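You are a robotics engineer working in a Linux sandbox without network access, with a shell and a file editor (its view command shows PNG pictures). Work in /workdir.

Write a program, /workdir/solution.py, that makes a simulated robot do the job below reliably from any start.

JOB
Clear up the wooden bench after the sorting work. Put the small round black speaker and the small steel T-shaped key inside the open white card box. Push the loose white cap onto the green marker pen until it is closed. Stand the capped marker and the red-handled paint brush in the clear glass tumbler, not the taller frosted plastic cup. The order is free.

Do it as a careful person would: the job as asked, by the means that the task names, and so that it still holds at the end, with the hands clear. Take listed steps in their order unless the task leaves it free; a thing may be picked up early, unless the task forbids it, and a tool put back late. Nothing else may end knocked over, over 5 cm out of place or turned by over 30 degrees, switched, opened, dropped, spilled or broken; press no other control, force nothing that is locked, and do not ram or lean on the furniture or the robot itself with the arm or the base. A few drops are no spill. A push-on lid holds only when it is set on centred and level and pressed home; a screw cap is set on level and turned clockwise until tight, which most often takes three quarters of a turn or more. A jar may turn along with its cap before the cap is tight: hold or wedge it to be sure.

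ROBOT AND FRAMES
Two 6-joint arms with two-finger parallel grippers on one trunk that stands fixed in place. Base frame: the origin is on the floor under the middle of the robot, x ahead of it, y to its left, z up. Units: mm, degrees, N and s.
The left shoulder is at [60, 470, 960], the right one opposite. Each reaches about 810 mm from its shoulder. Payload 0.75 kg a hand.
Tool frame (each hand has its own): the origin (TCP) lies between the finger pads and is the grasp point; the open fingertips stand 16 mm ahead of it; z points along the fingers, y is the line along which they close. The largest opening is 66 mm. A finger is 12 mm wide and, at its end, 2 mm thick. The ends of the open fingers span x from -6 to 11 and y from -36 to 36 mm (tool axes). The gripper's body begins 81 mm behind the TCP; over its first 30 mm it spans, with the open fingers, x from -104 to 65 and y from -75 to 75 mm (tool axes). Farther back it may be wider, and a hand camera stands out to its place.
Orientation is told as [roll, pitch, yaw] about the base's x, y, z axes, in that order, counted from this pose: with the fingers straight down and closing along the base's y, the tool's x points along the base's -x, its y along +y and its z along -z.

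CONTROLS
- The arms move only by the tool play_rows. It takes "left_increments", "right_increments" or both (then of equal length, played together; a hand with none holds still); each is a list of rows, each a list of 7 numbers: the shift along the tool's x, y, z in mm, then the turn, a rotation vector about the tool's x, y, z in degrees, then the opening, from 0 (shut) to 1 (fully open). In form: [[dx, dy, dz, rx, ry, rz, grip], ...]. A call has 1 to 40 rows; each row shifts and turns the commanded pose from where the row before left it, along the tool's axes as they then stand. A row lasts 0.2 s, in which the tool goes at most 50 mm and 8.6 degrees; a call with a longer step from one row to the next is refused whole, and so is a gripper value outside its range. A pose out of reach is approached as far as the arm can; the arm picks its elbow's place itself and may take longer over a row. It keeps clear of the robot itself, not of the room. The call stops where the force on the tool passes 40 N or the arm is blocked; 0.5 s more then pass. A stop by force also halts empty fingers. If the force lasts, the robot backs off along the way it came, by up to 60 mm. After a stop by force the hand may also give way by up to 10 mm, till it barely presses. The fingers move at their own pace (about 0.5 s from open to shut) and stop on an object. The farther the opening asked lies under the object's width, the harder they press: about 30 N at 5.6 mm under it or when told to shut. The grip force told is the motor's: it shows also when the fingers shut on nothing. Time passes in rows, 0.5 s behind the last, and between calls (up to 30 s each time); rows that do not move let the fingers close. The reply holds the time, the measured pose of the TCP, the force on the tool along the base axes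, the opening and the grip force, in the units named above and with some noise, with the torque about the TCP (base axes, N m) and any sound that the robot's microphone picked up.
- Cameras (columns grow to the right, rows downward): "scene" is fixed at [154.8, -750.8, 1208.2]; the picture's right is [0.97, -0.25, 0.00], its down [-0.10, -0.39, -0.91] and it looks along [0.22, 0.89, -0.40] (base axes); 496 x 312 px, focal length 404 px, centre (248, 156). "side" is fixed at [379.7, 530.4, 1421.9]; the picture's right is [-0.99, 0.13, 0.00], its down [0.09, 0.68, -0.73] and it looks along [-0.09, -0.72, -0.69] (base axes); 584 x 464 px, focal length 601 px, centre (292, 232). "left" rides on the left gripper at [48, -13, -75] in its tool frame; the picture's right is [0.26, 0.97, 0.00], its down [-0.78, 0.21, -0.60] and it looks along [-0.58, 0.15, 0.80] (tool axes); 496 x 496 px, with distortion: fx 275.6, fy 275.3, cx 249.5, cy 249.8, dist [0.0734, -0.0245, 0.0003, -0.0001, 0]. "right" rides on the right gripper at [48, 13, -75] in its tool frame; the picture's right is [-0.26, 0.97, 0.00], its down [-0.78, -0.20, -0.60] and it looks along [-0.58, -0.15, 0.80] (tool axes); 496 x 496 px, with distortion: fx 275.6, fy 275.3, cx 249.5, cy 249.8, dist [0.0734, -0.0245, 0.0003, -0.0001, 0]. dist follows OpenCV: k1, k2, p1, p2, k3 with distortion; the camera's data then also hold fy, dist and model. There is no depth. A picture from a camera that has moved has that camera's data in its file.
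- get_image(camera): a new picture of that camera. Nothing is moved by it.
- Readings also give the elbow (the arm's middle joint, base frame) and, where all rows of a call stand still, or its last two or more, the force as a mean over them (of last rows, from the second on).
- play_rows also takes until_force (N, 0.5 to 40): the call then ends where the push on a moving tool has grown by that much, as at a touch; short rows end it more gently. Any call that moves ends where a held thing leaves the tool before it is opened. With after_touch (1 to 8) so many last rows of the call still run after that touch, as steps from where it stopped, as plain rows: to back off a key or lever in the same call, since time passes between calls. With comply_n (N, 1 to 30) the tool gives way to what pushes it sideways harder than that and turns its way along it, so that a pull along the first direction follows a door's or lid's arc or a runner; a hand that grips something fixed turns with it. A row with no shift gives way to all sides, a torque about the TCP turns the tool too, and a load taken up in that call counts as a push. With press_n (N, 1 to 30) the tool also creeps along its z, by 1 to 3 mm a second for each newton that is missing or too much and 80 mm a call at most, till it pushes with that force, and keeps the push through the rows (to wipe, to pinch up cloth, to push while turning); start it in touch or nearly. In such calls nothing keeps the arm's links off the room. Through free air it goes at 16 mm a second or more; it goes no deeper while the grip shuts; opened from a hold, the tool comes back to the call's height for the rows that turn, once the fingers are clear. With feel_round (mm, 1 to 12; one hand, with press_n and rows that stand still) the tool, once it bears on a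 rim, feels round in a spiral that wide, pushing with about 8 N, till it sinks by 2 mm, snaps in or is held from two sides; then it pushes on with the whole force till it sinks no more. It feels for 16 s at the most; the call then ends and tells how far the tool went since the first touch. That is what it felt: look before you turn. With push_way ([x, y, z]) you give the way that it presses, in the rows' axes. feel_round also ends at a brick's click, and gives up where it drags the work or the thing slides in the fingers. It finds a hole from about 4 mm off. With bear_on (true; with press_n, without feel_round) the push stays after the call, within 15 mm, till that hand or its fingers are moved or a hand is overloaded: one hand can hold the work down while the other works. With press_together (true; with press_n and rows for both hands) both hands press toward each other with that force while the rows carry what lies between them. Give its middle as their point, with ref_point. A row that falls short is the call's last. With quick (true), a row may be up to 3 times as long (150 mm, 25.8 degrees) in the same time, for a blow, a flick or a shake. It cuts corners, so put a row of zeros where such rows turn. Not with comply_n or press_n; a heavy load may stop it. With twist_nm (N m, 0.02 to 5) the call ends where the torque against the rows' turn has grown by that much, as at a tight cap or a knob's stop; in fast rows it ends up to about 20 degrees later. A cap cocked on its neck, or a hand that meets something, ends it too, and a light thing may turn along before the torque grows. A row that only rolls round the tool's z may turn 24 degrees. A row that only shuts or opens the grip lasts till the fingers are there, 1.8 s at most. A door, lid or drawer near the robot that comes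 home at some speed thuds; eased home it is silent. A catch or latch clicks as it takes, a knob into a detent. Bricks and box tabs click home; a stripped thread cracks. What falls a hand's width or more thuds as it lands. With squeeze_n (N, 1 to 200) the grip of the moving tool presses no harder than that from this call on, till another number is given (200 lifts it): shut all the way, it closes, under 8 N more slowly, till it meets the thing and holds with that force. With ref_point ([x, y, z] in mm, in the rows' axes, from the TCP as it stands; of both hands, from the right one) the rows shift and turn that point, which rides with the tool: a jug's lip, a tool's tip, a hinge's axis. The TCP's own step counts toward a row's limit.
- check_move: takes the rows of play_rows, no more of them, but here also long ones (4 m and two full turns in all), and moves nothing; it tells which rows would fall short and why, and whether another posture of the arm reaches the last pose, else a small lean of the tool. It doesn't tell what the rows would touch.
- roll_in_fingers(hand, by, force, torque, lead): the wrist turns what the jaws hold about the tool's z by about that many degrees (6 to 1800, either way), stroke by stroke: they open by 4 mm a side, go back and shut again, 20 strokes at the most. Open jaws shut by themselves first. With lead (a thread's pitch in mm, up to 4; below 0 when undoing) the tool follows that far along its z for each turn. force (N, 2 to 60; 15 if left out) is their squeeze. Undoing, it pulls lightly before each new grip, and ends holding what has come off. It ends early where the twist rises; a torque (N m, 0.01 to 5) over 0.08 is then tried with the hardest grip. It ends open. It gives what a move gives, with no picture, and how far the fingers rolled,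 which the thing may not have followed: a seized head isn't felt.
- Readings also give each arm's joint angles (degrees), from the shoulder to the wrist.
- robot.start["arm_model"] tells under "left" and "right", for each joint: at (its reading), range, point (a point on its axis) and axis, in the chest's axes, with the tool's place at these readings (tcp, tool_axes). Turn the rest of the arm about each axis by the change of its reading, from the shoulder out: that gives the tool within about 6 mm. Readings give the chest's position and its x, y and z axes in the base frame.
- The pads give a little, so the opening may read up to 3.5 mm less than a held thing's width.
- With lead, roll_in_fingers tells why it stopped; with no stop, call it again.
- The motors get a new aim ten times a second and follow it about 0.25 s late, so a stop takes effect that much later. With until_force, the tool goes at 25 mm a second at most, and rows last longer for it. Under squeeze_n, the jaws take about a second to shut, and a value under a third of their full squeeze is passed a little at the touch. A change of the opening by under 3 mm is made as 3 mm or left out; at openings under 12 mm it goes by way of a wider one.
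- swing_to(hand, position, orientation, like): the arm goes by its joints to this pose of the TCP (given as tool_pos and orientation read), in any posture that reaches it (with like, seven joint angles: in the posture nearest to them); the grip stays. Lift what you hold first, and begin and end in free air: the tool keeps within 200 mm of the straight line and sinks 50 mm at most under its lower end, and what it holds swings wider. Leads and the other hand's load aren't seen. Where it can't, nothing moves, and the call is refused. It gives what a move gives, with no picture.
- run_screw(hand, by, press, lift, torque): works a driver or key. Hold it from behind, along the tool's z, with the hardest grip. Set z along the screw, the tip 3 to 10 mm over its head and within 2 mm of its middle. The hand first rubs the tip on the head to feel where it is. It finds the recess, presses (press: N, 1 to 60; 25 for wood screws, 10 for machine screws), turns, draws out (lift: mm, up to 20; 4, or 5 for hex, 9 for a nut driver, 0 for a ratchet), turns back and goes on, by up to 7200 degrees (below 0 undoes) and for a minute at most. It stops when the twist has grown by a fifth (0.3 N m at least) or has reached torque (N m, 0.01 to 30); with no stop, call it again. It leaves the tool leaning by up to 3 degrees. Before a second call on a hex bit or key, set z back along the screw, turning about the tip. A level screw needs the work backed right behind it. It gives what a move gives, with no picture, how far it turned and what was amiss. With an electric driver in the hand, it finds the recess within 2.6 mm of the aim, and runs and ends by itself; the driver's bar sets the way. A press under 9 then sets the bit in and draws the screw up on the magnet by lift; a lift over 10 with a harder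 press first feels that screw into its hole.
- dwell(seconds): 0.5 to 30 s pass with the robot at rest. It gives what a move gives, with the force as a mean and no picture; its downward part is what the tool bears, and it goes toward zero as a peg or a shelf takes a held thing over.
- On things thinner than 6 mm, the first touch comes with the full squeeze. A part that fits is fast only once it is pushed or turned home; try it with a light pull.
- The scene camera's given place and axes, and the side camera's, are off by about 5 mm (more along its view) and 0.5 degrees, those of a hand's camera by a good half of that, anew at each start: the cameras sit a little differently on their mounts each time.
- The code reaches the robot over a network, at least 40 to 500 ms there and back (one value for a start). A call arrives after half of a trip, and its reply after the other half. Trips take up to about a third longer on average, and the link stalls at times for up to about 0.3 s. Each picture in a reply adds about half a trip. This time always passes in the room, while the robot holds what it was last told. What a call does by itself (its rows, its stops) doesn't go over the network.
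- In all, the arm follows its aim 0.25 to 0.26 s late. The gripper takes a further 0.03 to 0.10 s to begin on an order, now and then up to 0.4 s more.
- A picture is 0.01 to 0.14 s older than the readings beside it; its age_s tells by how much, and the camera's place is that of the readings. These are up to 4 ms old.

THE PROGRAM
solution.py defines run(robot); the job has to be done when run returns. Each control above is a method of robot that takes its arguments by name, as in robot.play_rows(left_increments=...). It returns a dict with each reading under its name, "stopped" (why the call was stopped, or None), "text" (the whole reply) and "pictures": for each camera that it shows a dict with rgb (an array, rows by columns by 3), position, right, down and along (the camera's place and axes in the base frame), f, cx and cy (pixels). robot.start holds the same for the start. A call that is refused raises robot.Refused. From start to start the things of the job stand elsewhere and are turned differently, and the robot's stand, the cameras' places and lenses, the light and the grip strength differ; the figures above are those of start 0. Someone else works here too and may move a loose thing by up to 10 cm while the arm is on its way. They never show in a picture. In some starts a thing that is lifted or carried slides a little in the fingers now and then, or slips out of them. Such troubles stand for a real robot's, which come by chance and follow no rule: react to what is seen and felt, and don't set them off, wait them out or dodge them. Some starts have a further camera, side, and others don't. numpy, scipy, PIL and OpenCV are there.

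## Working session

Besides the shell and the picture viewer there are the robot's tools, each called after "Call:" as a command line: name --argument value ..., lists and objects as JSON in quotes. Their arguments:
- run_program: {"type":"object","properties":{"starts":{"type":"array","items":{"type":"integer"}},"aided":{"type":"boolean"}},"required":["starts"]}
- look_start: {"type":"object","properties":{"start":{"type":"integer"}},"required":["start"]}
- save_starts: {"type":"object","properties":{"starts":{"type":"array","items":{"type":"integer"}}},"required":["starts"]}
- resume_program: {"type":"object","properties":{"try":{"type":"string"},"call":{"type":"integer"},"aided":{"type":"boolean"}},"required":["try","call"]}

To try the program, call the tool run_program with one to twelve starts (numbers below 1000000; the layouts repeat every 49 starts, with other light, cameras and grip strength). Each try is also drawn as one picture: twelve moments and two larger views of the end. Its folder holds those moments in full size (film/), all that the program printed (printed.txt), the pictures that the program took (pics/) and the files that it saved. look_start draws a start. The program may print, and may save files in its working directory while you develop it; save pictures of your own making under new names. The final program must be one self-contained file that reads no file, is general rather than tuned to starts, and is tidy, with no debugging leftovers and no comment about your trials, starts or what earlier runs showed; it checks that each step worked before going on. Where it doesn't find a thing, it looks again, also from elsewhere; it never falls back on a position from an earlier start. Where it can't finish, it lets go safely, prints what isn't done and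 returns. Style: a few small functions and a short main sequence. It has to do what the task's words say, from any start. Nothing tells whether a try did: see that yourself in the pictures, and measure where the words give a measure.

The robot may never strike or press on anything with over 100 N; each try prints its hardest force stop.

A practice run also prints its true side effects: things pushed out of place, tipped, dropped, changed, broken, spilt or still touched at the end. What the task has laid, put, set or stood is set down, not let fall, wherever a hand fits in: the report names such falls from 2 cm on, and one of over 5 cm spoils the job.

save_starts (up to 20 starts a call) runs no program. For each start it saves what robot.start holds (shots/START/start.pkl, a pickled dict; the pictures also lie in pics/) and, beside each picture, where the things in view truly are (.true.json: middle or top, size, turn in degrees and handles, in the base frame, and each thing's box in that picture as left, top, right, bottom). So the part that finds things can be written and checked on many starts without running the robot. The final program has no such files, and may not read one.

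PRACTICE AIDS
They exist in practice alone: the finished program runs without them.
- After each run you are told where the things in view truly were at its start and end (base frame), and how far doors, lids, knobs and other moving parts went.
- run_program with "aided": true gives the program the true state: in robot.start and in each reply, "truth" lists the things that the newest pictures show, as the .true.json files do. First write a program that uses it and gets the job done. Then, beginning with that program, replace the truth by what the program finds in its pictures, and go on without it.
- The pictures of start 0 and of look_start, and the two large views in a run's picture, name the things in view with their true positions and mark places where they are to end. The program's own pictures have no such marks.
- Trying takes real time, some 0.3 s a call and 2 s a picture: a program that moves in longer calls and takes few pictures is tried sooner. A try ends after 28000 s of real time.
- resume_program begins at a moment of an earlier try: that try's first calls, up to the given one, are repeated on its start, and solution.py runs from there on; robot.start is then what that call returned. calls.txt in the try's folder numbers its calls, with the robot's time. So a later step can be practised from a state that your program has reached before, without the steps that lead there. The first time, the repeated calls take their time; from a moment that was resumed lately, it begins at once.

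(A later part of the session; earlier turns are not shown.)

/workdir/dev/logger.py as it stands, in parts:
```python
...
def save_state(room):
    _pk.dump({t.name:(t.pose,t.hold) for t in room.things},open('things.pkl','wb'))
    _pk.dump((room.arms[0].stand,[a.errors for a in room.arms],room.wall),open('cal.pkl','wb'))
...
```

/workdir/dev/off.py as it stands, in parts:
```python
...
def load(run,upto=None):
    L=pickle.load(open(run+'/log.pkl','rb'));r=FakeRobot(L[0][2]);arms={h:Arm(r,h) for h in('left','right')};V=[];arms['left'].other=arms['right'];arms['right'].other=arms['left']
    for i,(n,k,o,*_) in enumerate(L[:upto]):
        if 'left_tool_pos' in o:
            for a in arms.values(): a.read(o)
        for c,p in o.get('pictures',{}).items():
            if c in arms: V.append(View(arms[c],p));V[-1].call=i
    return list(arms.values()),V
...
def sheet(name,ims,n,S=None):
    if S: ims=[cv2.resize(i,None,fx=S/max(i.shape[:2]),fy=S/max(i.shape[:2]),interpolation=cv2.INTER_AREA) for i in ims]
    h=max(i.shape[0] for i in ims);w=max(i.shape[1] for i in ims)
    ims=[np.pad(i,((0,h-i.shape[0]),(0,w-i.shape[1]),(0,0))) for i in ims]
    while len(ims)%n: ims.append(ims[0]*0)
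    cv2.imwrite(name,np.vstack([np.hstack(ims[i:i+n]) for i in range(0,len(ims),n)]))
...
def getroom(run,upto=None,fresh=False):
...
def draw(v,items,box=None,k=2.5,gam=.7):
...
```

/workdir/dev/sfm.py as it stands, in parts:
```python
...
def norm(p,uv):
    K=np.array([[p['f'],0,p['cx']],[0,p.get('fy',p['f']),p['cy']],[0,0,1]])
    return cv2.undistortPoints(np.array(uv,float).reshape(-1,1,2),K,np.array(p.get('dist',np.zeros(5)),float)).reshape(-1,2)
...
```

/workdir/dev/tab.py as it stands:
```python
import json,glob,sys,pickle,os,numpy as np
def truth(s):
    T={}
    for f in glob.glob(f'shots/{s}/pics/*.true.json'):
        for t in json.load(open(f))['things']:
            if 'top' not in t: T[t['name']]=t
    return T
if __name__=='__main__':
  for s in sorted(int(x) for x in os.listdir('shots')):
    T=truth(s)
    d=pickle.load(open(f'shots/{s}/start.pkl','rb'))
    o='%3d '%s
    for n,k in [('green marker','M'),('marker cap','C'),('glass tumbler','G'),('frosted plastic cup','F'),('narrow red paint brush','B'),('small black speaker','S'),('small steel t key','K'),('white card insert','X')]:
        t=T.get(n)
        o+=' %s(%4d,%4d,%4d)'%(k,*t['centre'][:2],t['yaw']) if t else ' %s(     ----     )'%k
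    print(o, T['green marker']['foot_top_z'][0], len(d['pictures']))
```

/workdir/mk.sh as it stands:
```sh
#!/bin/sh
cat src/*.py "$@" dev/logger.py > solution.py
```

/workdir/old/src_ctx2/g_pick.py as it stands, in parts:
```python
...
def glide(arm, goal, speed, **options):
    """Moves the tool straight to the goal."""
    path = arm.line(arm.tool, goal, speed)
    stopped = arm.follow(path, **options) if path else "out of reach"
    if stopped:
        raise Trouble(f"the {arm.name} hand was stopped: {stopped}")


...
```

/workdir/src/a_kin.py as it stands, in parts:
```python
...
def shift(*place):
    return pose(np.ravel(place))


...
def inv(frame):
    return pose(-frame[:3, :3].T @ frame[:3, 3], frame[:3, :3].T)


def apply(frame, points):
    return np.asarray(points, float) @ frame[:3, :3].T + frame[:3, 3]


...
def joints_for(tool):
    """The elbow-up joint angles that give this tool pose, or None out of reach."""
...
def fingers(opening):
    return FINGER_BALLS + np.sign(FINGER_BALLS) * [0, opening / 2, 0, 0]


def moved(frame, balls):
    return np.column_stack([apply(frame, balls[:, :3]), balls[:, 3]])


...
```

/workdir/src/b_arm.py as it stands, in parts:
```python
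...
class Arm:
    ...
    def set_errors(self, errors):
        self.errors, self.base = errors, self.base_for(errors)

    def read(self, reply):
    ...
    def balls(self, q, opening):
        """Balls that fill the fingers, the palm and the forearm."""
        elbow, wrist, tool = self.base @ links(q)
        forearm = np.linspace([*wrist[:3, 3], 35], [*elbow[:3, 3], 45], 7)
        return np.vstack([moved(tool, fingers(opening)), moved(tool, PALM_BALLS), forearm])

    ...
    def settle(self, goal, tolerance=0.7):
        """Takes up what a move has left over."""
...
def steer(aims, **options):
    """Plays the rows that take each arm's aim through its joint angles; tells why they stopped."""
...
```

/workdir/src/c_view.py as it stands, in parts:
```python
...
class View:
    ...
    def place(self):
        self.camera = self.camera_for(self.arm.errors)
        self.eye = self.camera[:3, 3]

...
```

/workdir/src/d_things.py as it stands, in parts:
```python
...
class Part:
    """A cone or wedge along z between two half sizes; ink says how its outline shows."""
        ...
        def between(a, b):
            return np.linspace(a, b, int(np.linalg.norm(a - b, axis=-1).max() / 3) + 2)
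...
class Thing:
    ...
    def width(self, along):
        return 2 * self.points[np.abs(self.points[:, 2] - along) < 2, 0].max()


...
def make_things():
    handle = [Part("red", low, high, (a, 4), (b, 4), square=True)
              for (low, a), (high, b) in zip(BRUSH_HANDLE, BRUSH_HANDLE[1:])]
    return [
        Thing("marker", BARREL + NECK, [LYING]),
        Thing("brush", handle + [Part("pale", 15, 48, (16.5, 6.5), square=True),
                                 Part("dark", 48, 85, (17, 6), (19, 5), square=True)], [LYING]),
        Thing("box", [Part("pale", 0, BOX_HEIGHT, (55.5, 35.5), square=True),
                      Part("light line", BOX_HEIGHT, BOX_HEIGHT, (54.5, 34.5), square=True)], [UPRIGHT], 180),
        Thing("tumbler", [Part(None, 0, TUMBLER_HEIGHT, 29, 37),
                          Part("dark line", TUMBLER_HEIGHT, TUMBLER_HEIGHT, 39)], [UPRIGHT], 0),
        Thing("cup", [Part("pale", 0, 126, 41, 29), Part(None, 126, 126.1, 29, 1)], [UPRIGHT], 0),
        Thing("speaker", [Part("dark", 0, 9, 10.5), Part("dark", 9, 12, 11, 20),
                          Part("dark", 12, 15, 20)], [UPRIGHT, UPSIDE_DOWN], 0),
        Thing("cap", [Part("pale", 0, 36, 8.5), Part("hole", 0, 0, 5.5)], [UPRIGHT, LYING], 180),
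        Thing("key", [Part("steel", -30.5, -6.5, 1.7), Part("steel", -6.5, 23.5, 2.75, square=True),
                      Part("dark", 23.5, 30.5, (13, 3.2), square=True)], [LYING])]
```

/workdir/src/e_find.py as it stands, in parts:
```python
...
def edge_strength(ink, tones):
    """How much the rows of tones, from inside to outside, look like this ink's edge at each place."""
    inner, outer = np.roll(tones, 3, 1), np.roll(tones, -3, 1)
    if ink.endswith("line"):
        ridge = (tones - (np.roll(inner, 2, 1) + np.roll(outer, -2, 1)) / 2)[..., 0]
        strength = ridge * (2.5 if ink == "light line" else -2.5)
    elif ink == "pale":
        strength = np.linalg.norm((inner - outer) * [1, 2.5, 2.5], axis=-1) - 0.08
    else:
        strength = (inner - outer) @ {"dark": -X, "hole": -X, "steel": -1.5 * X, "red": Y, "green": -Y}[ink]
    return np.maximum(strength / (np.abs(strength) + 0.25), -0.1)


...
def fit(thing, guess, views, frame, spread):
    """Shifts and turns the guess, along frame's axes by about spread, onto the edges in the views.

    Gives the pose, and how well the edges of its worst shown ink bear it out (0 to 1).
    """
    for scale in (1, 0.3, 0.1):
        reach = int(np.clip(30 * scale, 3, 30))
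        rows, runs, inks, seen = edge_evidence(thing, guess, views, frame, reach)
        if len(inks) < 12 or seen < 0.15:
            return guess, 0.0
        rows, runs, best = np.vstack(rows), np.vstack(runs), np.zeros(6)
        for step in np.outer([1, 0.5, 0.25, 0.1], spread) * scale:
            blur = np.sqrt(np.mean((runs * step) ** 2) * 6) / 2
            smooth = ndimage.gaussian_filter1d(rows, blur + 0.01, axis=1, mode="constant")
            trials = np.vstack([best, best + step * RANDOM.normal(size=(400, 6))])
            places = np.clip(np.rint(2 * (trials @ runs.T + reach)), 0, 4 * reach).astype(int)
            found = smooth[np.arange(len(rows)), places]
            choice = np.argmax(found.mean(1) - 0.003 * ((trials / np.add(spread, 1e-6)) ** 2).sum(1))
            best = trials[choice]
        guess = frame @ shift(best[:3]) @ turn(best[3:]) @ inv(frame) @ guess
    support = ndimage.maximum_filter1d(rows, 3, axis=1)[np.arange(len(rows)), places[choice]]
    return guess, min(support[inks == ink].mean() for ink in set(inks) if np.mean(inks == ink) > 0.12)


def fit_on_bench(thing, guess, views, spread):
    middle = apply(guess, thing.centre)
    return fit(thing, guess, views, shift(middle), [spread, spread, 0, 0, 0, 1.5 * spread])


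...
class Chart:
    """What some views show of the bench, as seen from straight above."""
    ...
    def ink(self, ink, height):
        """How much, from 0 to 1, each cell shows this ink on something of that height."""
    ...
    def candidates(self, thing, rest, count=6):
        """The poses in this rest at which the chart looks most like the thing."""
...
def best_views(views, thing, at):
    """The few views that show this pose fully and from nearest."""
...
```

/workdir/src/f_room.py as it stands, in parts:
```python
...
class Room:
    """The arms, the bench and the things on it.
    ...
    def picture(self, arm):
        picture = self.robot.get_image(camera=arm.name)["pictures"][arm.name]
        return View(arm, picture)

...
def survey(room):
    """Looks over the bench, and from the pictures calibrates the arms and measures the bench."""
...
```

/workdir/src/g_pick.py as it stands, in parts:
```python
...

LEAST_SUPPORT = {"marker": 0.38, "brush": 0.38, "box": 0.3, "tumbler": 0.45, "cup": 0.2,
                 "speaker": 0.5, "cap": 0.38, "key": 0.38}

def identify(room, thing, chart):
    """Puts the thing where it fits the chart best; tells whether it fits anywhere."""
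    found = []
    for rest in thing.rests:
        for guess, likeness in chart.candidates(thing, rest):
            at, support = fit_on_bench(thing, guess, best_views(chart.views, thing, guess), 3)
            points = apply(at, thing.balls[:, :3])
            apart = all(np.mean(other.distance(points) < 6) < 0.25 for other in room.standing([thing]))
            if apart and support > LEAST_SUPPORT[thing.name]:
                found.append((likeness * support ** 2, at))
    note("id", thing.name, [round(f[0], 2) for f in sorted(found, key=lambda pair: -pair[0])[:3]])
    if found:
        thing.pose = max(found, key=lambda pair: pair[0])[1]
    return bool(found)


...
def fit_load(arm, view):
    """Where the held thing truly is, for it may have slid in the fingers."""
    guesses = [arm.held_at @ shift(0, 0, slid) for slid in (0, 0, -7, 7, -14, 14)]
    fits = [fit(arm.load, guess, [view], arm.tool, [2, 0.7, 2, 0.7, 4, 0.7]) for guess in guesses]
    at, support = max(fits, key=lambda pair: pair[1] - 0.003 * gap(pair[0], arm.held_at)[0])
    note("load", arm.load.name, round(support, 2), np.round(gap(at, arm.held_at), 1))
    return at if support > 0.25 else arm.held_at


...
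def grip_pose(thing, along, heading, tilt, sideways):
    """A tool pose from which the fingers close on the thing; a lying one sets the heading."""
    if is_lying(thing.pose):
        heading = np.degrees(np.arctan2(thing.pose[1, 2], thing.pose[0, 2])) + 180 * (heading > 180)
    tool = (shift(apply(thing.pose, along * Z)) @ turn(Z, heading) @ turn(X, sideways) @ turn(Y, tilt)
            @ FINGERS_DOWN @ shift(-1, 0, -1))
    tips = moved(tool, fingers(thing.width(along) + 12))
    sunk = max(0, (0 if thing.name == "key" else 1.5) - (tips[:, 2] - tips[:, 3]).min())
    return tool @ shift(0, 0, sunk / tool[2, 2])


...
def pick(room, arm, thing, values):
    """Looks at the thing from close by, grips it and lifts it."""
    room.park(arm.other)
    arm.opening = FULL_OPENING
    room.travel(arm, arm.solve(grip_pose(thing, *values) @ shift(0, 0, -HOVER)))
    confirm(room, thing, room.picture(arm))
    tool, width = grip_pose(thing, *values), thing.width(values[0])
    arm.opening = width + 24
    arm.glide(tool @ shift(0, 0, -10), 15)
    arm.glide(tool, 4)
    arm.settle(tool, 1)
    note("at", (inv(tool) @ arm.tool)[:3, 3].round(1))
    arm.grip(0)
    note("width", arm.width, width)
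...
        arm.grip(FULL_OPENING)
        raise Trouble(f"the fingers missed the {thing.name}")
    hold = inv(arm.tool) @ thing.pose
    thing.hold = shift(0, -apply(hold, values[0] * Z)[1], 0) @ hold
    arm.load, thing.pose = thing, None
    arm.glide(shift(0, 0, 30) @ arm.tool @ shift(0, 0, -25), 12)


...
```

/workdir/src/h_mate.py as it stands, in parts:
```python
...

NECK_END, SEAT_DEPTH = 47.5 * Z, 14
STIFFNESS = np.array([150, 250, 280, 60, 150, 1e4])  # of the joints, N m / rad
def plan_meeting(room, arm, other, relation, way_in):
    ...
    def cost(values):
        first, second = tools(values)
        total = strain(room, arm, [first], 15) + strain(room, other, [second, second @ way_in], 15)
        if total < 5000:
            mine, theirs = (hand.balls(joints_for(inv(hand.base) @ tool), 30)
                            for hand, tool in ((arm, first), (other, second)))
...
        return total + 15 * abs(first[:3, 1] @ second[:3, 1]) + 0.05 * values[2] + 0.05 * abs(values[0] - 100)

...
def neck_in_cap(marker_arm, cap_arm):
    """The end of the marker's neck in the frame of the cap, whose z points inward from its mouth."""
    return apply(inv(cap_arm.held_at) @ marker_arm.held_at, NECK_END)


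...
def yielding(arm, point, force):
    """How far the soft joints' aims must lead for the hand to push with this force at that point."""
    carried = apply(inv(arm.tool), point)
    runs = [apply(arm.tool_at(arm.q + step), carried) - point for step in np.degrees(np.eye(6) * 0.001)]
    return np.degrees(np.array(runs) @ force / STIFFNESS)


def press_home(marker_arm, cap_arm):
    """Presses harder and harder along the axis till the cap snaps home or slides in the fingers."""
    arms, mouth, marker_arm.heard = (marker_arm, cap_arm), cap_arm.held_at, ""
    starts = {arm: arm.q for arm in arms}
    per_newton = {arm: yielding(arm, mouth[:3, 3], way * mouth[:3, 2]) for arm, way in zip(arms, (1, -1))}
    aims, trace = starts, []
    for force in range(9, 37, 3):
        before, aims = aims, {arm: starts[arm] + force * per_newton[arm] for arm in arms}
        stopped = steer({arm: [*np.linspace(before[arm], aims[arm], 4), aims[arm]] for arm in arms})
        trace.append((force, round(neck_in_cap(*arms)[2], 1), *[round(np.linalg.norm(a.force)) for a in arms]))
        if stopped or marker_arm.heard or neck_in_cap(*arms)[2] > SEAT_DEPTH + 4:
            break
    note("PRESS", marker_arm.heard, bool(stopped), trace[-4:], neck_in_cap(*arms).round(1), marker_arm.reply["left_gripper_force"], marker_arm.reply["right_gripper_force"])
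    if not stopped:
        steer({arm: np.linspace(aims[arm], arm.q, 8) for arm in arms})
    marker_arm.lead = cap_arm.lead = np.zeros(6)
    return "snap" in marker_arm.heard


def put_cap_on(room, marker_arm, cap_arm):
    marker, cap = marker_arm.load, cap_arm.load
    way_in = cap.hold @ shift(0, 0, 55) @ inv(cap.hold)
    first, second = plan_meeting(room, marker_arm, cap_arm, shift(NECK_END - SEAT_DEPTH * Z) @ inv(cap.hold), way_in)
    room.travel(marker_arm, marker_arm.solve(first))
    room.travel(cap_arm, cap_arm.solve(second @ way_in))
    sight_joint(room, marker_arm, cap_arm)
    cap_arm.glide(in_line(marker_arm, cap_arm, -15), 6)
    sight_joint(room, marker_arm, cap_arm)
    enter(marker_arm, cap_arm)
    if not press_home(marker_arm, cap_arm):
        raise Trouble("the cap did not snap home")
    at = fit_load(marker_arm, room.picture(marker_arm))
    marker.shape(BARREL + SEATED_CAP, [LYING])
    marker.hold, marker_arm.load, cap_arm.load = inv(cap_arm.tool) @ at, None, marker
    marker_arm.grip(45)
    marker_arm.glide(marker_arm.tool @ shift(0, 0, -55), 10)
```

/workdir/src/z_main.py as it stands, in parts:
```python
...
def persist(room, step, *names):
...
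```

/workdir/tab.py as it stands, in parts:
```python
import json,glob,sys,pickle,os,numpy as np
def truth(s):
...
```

View /workdir/runs/015_start0/film.png

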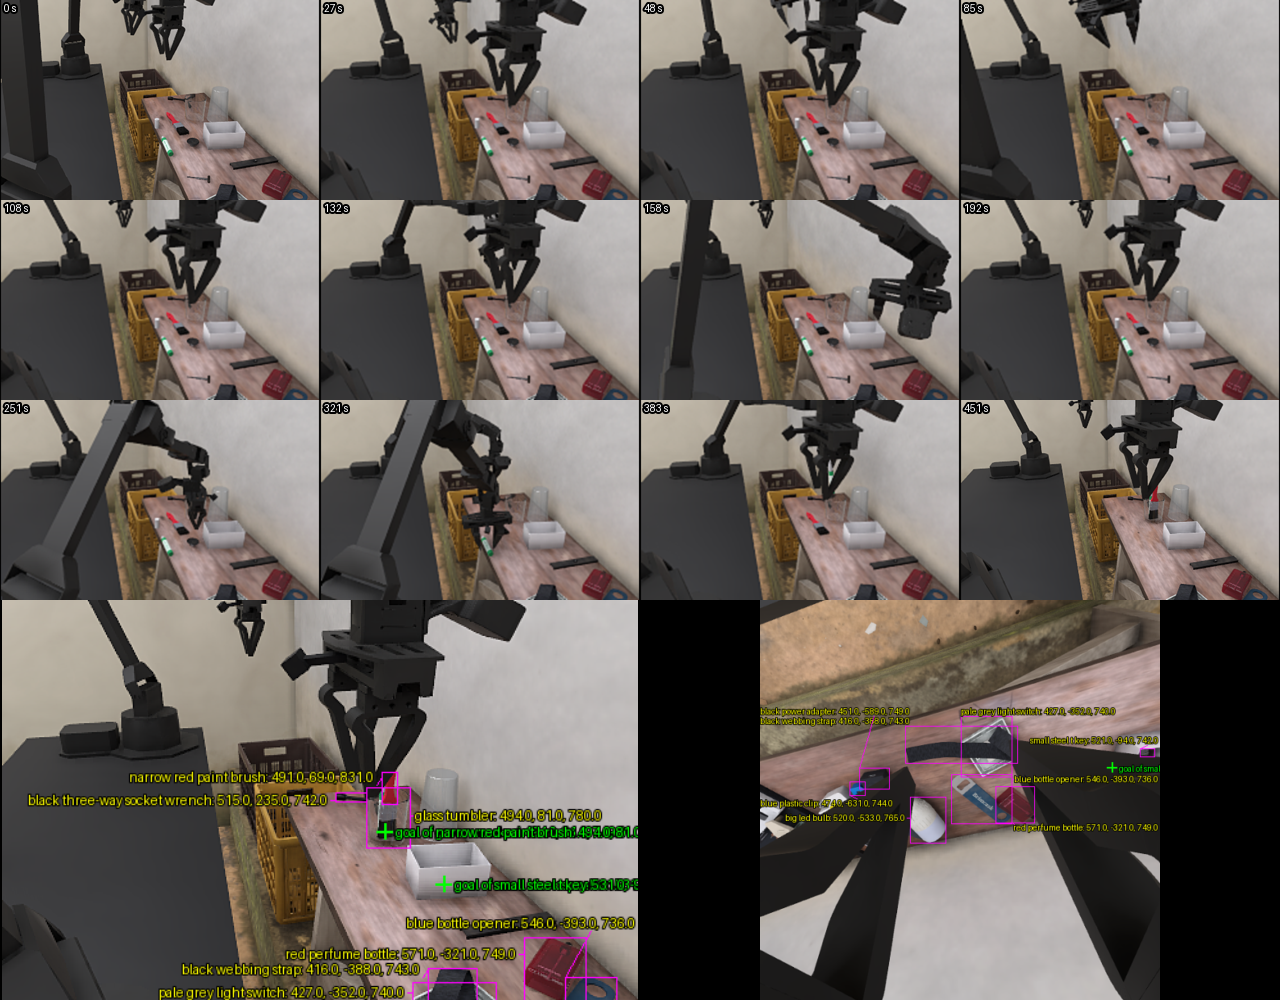

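```bash
cd /workdir; cat > dev/fl.py <<'E'
import pickle,sys,numpy as np
L=pickle.load(open(sys.argv[1]+'/log.pkl','rb'))
for i in range(int(sys.argv[2]),int(sys.argv[3])+1):
    n,k,o=L[i]
    if n!='play_rows': print(i,n);continue
    print(i,*[f"{h[0]} n{len(k[h+'_increments'])} F{o[h+'_wrist_force']} M{o.get(h+'_mean force','')} w{o[h+'_width']} q{np.delete(o[h+'_joint angles'],2).tolist()} z{o[h+'_tool_pos'][2]}" for h in('left','right') if h+'_increments' in k],o['stopped'] or '',o.get('heard',''))
E
python dev/fl.py runs/015_start2 146 152; python dev/fl.py runs/015_start4 177 184; grep -E 'bring|brush' runs/015_start4/notes.txt runs/015_start2/notes.txt
cat > dev/t_key.py <<'E'
exec(open('dev/off.py').read())
from tab import truth
def note(*a): pass
run=sys.argv[1];n=sys.argv[2];arms,V=load(run,67);room=Room(arms[0].robot);room.arms=arms;room.survey=V[2:]
st,er,room.wall=pickle.load(open(run+'/cal.pkl','rb'))
for a,e in zip(arms,er): a.stand=st;a.set_errors(e)
for v in V: v.place()
ch=Chart(room.survey,room.wall);th=room[n];ims=[]
for at,sc in ch.candidates(th,th.rests[0]):
    vs=best_views(room.survey,th,at);p,q=fit_on_bench(th,at,vs,3);print(apply(inv(st)@p,th.centre).round(),round(sc,2),round(q,2))
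    if len(ims)<12: ims+=[draw(v,[(th,p,(0,255,255))],k=3) for v in vs[-4:]]
sheet('v/a.png',ims,4,250)
E
python dev/t_key.py runs/015_start4 key
```

```text
146 l n3 F[-16.3, 14.8, 2.7] M w17.8 q[40.1, 43.8, 69.7, 51.1, 39.0, -145.1] z881.2  
147 l n2 F[-17.2, 15.0, 4.3] M w17.8 q[40.1, 43.9, 69.2, 50.9, 39.0, -144.9] z883.3 r n2 F[-17.6, -9.6, 4.3] M w15.4 q[27.1, 55.4, 58.3, 49.9, 72.4, -86.9] z824.7  
148 l n3 F[-17.4, 15.3, 3.7] M w17.8 q[40.3, 44.6, 68.5, 50.9, 38.8, -145.0] z880.3  
149 l n4 F[-9.3, 15.3, 7.4] M w17.8 q[40.4, 44.9, 68.2, 50.8, 38.7, -144.5] z878.7 r n4 F[-28.2, -20.2, -1.6] M w15.4 q[27.3, 55.7, 57.2, 50.0, 72.7, -86.8] z826.8  
150 l n4 F[-7.7, 15.5, 9.6] M w17.8 q[40.4, 44.9, 68.2, 50.9, 38.7, -144.3] z878.8 r n4 F[-7.4, -12.8, -4.1] M w15.4 q[27.3, 55.7, 57.2, 50.0, 72.6, -87.0] z826.6  
151 l n4 F[-15.1, 23.3, 10.3] M w17.8 q[40.3, 45.0, 67.8, 50.5, 39.0, -144.1] z879.5 r n4 F[-29.8, -26.0, -5.2] M w15.4 q[27.3, 55.8, 56.9, 50.0, 72.6, -86.6] z827.9  
152 l n4 F[3.8, -1.3, 0.7] M w17.8 q[40.2, 45.0, 67.8, 50.5, 39.1, -144.3] z880.2 r n4 F[6.9, 3.8, -1.3] M w15.4 q[27.3, 55.9, 56.6, 49.9, 72.7, -86.8] z827.4 stopped in row 2 (right hand): the force on the tool passed its limit at 40 N (the readings are from after the stop); the commanded pose is now the measured one 
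177 l n9 F[-12.7, 1.8, 7.2] M w43.6 q[1.7, 33.6, 113.9, 53.0, 44.2, -131.4] z758.6  
178 l n6 F[-16.3, 5.9, 14.1] M w44.8 q[2.3, 34.8, 113.2, 53.6, 43.5, -131.6] z751.6  
179 l n2 F[-10.3, 8.9, 15.3] M w44.8 q[2.3, 34.8, 113.1, 53.6, 43.3, -131.0] z751.8  
180 l n2 F[-6.2, 10.6, 16.7] M w44.4 q[2.3, 34.8, 113.1, 53.7, 43.3, -131.0] z751.9  
181 l n2 F[-6.8, 11.3, 20.2] M w44.8 q[2.3, 34.8, 113.1, 53.8, 43.3, -132.2] z752.1  
182 l n2 F[-2.4, 16.8, 23.5] M w44.8 q[2.3, 34.8, 113.2, 53.9, 43.3, -132.1] z752.0  
183 l n5 F[-2.8, 1.2, 4.1] M[-5.2, 16.28, 26.16] w38.0 q[2.5, 34.8, 113.4, 54.0, 43.7, -131.4] z751.7 stopped in row 1 (left hand): the force on the tool passed its limit at 55 N (the readings are from after the stop); the commanded pose is now the measured one 
184 l n5 F[0.5, 0.2, 2.6] M[-0.58, 1.32, 3.94] w65.2 q[2.5, 34.8, 113.5, 53.9, 43.7, -131.4] z751.9  
runs/015_start4/notes.txt:66 id brush [(0.25)]
runs/015_start4/notes.txt:138 bring the hands together [ 94. -25. 109. 102.  43.  96. -56.] 6.8
runs/015_start4/notes.txt:174 take the brush [-52. 131. -34.  -0.] 1.4
runs/015_start4/notes.txt:174 put the brush in the tumbler [ 10.   0.   2. 276.   0.  -1.] 3.0
runs/015_start4/notes.txt:176 look brush 0.63 [2.2 0.5]
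runs/015_start4/notes.txt:185 take the brush [-52.  51. -34.   0.] 1.5
runs/015_start4/notes.txt:185 put the brush in the tumbler [ 10.   1.   2. 271.  -1.  -0.] 2.9
runs/015_start4/notes.txt:187 look brush 0.66 [1.6 0.6]
runs/015_start4/notes.txt:195 put the brush in the tumbler [ 10.   1.   2. 281.   0.  -0.] 2.9
runs/015_start4/notes.txt:197 load brush 0.64 [3.2 1.4]
runs/015_start2/notes.txt:66 id brush [(0.29)]
runs/015_start2/notes.txt:134 bring the hands together [103. -69.  90.  94.  47. 105.   8.] 6.1
[535. 368. 740.] 0.48 0.43
[515. -81. 740.] 0.32 0.52
[572. 302. 740.] 0.28 0.36
[607. 364. 741.] 0.25 0.42
[ 584. -315.  740.] 0.25 0.27
[ 543. -425.  739.] 0.24 0.27
```

View /workdir/v/a.png

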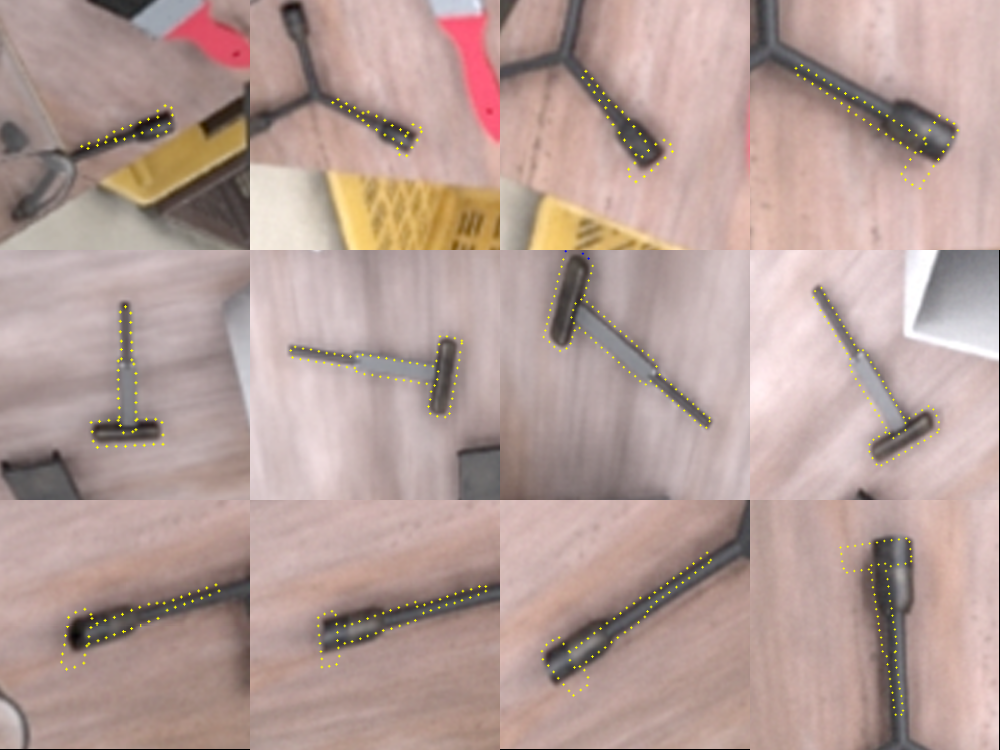

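```bash
cd /workdir; python - <<'E'
p='src/e_find.py';s=open(p).read()
s=s.replace('''"steel": -1.5 * X''','''"steel": [-1.5, -2, 2]''')
s=s.replace('''    support = ndimage.maximum_filter1d(rows, 3, axis=1)[np.arange(len(rows)), places[choice]]
''','''    peaks = (rows > 0.22) & (rows >= 0.92 * ndimage.maximum_filter1d(rows, 7, axis=1))
    support = ndimage.maximum_filter1d(peaks, 3, axis=1)[np.arange(len(rows)), places[choice]]
''').replace("and how well the edges of its worst shown ink bear it out (0 to 1).","and the share of its outline that lies on an edge, for the worst shown ink.")
open(p,'w').write(s)
E
cat > dev/t_find.py <<'E'
exec(open('dev/off.py').read())
from tab import truth
NAMES=dict(marker='green marker',cap='marker cap',tumbler='glass tumbler',cup='frosted plastic cup',brush='narrow red paint brush',speaker='small black speaker',key='small steel t key',box='white card insert')
def surveyed(run):
    upto=None
    if os.path.exists(run+'/notes.txt'): upto=[int(l.split()[0]) for l in open(run+'/notes.txt') if ' id ' in l][0]+1
    elif '009' in run: upto=68
    return getroom(run,upto)
if __name__=='__main__':
  R={}
  for run in sys.argv[1:]:
    s=int(run.split('start')[1])
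    room=surveyed(run);T=truth(s%49);ch=Chart(room.survey,room.wall);a=room.arms[0]
    for th in make_things():
        if NAMES[th.name] not in T or th.name not in os.environ.get('N',th.name): continue
        tr=apply(a.stand,T[NAMES[th.name]]['centre']);good=[(0,0,0)];bad=[(0,0,0)]
        for rest in th.rests:
            for at,sc in ch.candidates(th,rest):
                p,q=fit_on_bench(th,at,best_views(room.survey,th,at),3)
                d=np.linalg.norm((apply(p,th.centre)-tr)[:2])
                (good if d<15 else bad).append((q*q*sc,sc,q)) if d<15 or d>45 else 0
        R.setdefault(th.name,[]).append('%d: %d/%d v %d/%d'%(s,*(100*np.r_[max(good)[1:],max(bad)[1:]])))
  for k,v in R.items(): print(k,' | '.join(v))
E
export OMP_NUM_THREADS=1; python dev/t_find.py runs/007_start{2,12,18,24} > v/1.txt & python dev/t_find.py runs/007_start44 runs/015_start{0,2,4}; wait; cat v/1.txt
```

```text
marker 44: 58/95 v 16/21 | 0: 59/89 v 13/32 | 2: 58/95 v 17/29 | 4: 57/94 v 15/25
brush 44: 84/68 v 14/2 | 0: 67/64 v 14/8 | 2: 86/64 v 14/4 | 4: 66/70 v 13/1
box 44: 44/61 v 0/0 | 0: 44/50 v 12/22 | 2: 37/67 v 13/23 | 4: 42/58 v 12/23
tumbler 44: 73/73 v 12/28 | 0: 70/84 v 0/0 | 2: 67/81 v 0/0 | 4: 63/94 v 10/37
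cup 44: 28/46 v 32/17 | 0: 22/56 v 37/27 | 2: 25/51 v 35/18 | 4: 25/46 v 32/31
speaker 44: 88/97 v 80/53 | 0: 88/93 v 86/55 | 2: 92/98 v 82/54 | 4: 89/98 v 66/58
cap 44: 74/89 v 59/83 | 0: 71/92 v 53/81 | 2: 70/87 v 53/60 | 4: 79/87 v 59/85
key 44: 47/65 v 51/50 | 0: 55/79 v 50/38 | 2: 47/82 v 51/42 | 4: 31/77 v 48/50
marker 2: 55/94 v 21/27 | 12: 50/90 v 13/23 | 18: 52/94 v 11/26 | 24: 62/95 v 13/28
brush 2: 86/51 v 14/5 | 12: 88/60 v 14/7 | 18: 71/69 v 14/7 | 24: 79/51 v 13/21
box 2: 29/61 v 0/0 | 12: 35/56 v 0/0 | 18: 23/66 v 0/0 | 24: 31/57 v 0/0
tumbler 2: 71/92 v 10/29 | 12: 79/90 v 0/0 | 18: 66/87 v 11/19 | 24: 82/93 v 0/0
cup 2: 27/43 v 35/17 | 12: 35/57 v 30/21 | 18: 14/38 v 25/18 | 24: 24/59 v 36/21
speaker 2: 90/99 v 81/52 | 12: 91/97 v 81/54 | 18: 90/99 v 58/49 | 24: 86/93 v 81/52
cap 2: 76/98 v 50/66 | 12: 65/93 v 44/82 | 18: 61/83 v 51/86 | 24: 76/94 v 57/51
key 2: 58/83 v 49/41 | 12: 37/76 v 35/35 | 18: 0/0 v 47/51 | 24: 40/83 v 43/37
```

```bash
cd /workdir; python - <<'E'
p='src/d_things.py';s=open(p).read()
s=s.replace('Part("dark", 23.5, 30.5, (13, 3.2), square=True)','Part("dark", 24, 30, (12.4, 2.7), square=True)').replace('Part("steel", -6.5, 23.5, 2.75','Part("steel", -6.5, 24, 2.6')
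open(p,'w').write(s)
p='src/g_pick.py';s=open(p).read()
a=s.index('LEAST_SUPPORT = ');b=s.index('def identify')
s=s[:a]+'''LEAST_SUPPORT = {"marker": 0.6, "brush": 0.36, "box": 0.35, "tumbler": 0.55, "cup": 0.33,
                 "speaker": 0.75, "cap": 0.65, "key": 0.58}


'''+s[b:]
s=s.replace("[round(f[0], 2) for f","[round(float(f[0]), 2) for f")
s=s.replace("return at if support > 0.25 else","return at if support > 0.4 else")
s=s.replace('''    tips = moved(tool, fingers(thing.width(along) + 12))
    sunk = max(0, (0 if thing.name == "key" else 1.5) - (tips[:, 2] - tips[:, 3]).min())
''','''    half = thing.width(along) / 2 + 8
    tips = apply(tool, list(itertools.product((-6, 11), (-half, half), [16])))
    sunk = max(0, (0.3 if thing.name == "key" else 1.5) - tips[:, 2].min())
''')
s=s.replace('''    arm.glide(tool @ shift(0, 0, -10), 15)
    arm.glide(tool, 4)
    arm.settle(tool, 1)
''','''    arm.glide(tool @ shift(0, 0, -14), 15)
    arm.glide(tool @ shift(0, 0, -4), 4)
    arm.settle(tool @ shift(0, 0, -4), 1.2)
    arm.glide(tool, 3)
''').replace("if not width - 3.9 < arm.width < width + 6:","if not 0.8 * width - 2 < arm.width < width + 6:")
s=s.replace('''    arm.glide(tool, 4)
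    note("put"''','''    arm.glide(tool, 4)
    note("inside", round(fit_on_bench(vessel, vessel.pose, [room.picture(arm)], 3)[1], 2))
    note("put"''')
open(p,'w').write(s)
p='src/h_mate.py';s=open(p).read()
s=s.replace('''            mine, theirs = (hand.balls(joints_for(inv(hand.base) @ tool), 30)
                            for hand, tool in ((arm, first), (other, second)))
            total += 10 * max(0, 15 - between(mine, theirs))
''','''            mine, theirs = joints_for(inv(arm.base) @ first), joints_for(inv(other.base) @ second)
            total += 30 * max(0, 15 - between(arm.balls(mine, 30), other.balls(theirs, 30)))
            total += 0.3 * max(0, 95 - min(mine[2], theirs[2])) + 0.1 * max(0, 55 - min(mine[4], theirs[4]))
''')
a=s.index('def press_home');b=s.index('def put_cap_on')
s=s[:a]+'''def press_home(marker_arm, cap_arm):
    """Presses harder and harder along the axis till the cap snaps home or slides in the fingers."""
    arms, mouth, marker_arm.heard = (marker_arm, cap_arm), cap_arm.held_at, ""
    per_newton = {arm: yielding(arm, mouth[:3, 3], way * mouth[:3, 2]) for arm, way in zip(arms, (1, -1))}
    starts, aims, trace = {arm: arm.q for arm in arms}, {arm: arm.q + arm.lead for arm in arms}, []
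    for force in np.arange(10, 41, 2.5):
        before, aims = aims, {arm: starts[arm] + force * per_newton[arm] for arm in arms}
        stopped = steer({arm: [*np.linspace(before[arm], aims[arm], 3), *[aims[arm]] * 3] for arm in arms})
        trace.append((force, round(neck_in_cap(*arms)[2], 1), *[round(np.linalg.norm(a.reply.get(a.name + "_mean force", a.force))) for a in arms], "S" * bool(stopped) + marker_arm.reply.get("heard", "")))
        if stopped:
            starts = aims = {arm: arm.q for arm in arms}
        if (marker_arm.heard and not PROBE) or neck_in_cap(*arms)[2] > SEAT_DEPTH + 4:
            break
    note("PRESS", marker_arm.heard, " ".join("/".join(map(str, t)) for t in trace), neck_in_cap(*arms).round(1), marker_arm.reply["left_gripper_force"], marker_arm.width, cap_arm.width)
    steer({arm: np.linspace(aims[arm], arm.q, 8) for arm in arms})
    marker_arm.lead = cap_arm.lead = np.zeros(6)
    return "snap" in marker_arm.heard


'''+s[b:]
s=s.replace("NECK_END, SEAT_DEPTH =","PROBE = False\nNECK_END, SEAT_DEPTH =")
open(p,'w').write(s)
E
cat > dev/probe.py <<'E'
PROBE=True
def run(robot):
    room = Room(robot)
    survey(room)
    chart = Chart(room.survey, room.wall)
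    for thing in room.things:
        identify(room, thing, chart)
    save_state(room)
    try:
        persist(room, cap_marker, "marker", "cap")
        persist(room, stow, "marker", "tumbler")
    except Trouble: pass
E
export OMP_NUM_THREADS=1; N=key python dev/t_find.py runs/007_start{2,12,18,24,44} runs/015_start{0,2,4}; python dev/t_plan.py 2 | grep ' m '; ./mk.sh dev/probe.py
```

```text
key 2: 59/85 v 48/36 | 12: 36/76 v 47/44 | 18: 0/0 v 39/43 | 24: 44/85 v 44/49 | 44: 47/91 v 50/49 | 0: 57/68 v 49/31 | 2: 49/88 v 50/40 | 4: 35/83 v 47/45
  m l [ 24 311 0 0.] 0.1 | [-14 99 -0 -0.] 0.1 | [ 93 -25 119 98 68 12 138.] 10.0 | [ -3 -7 2 296 11 -5.] 4.6
```

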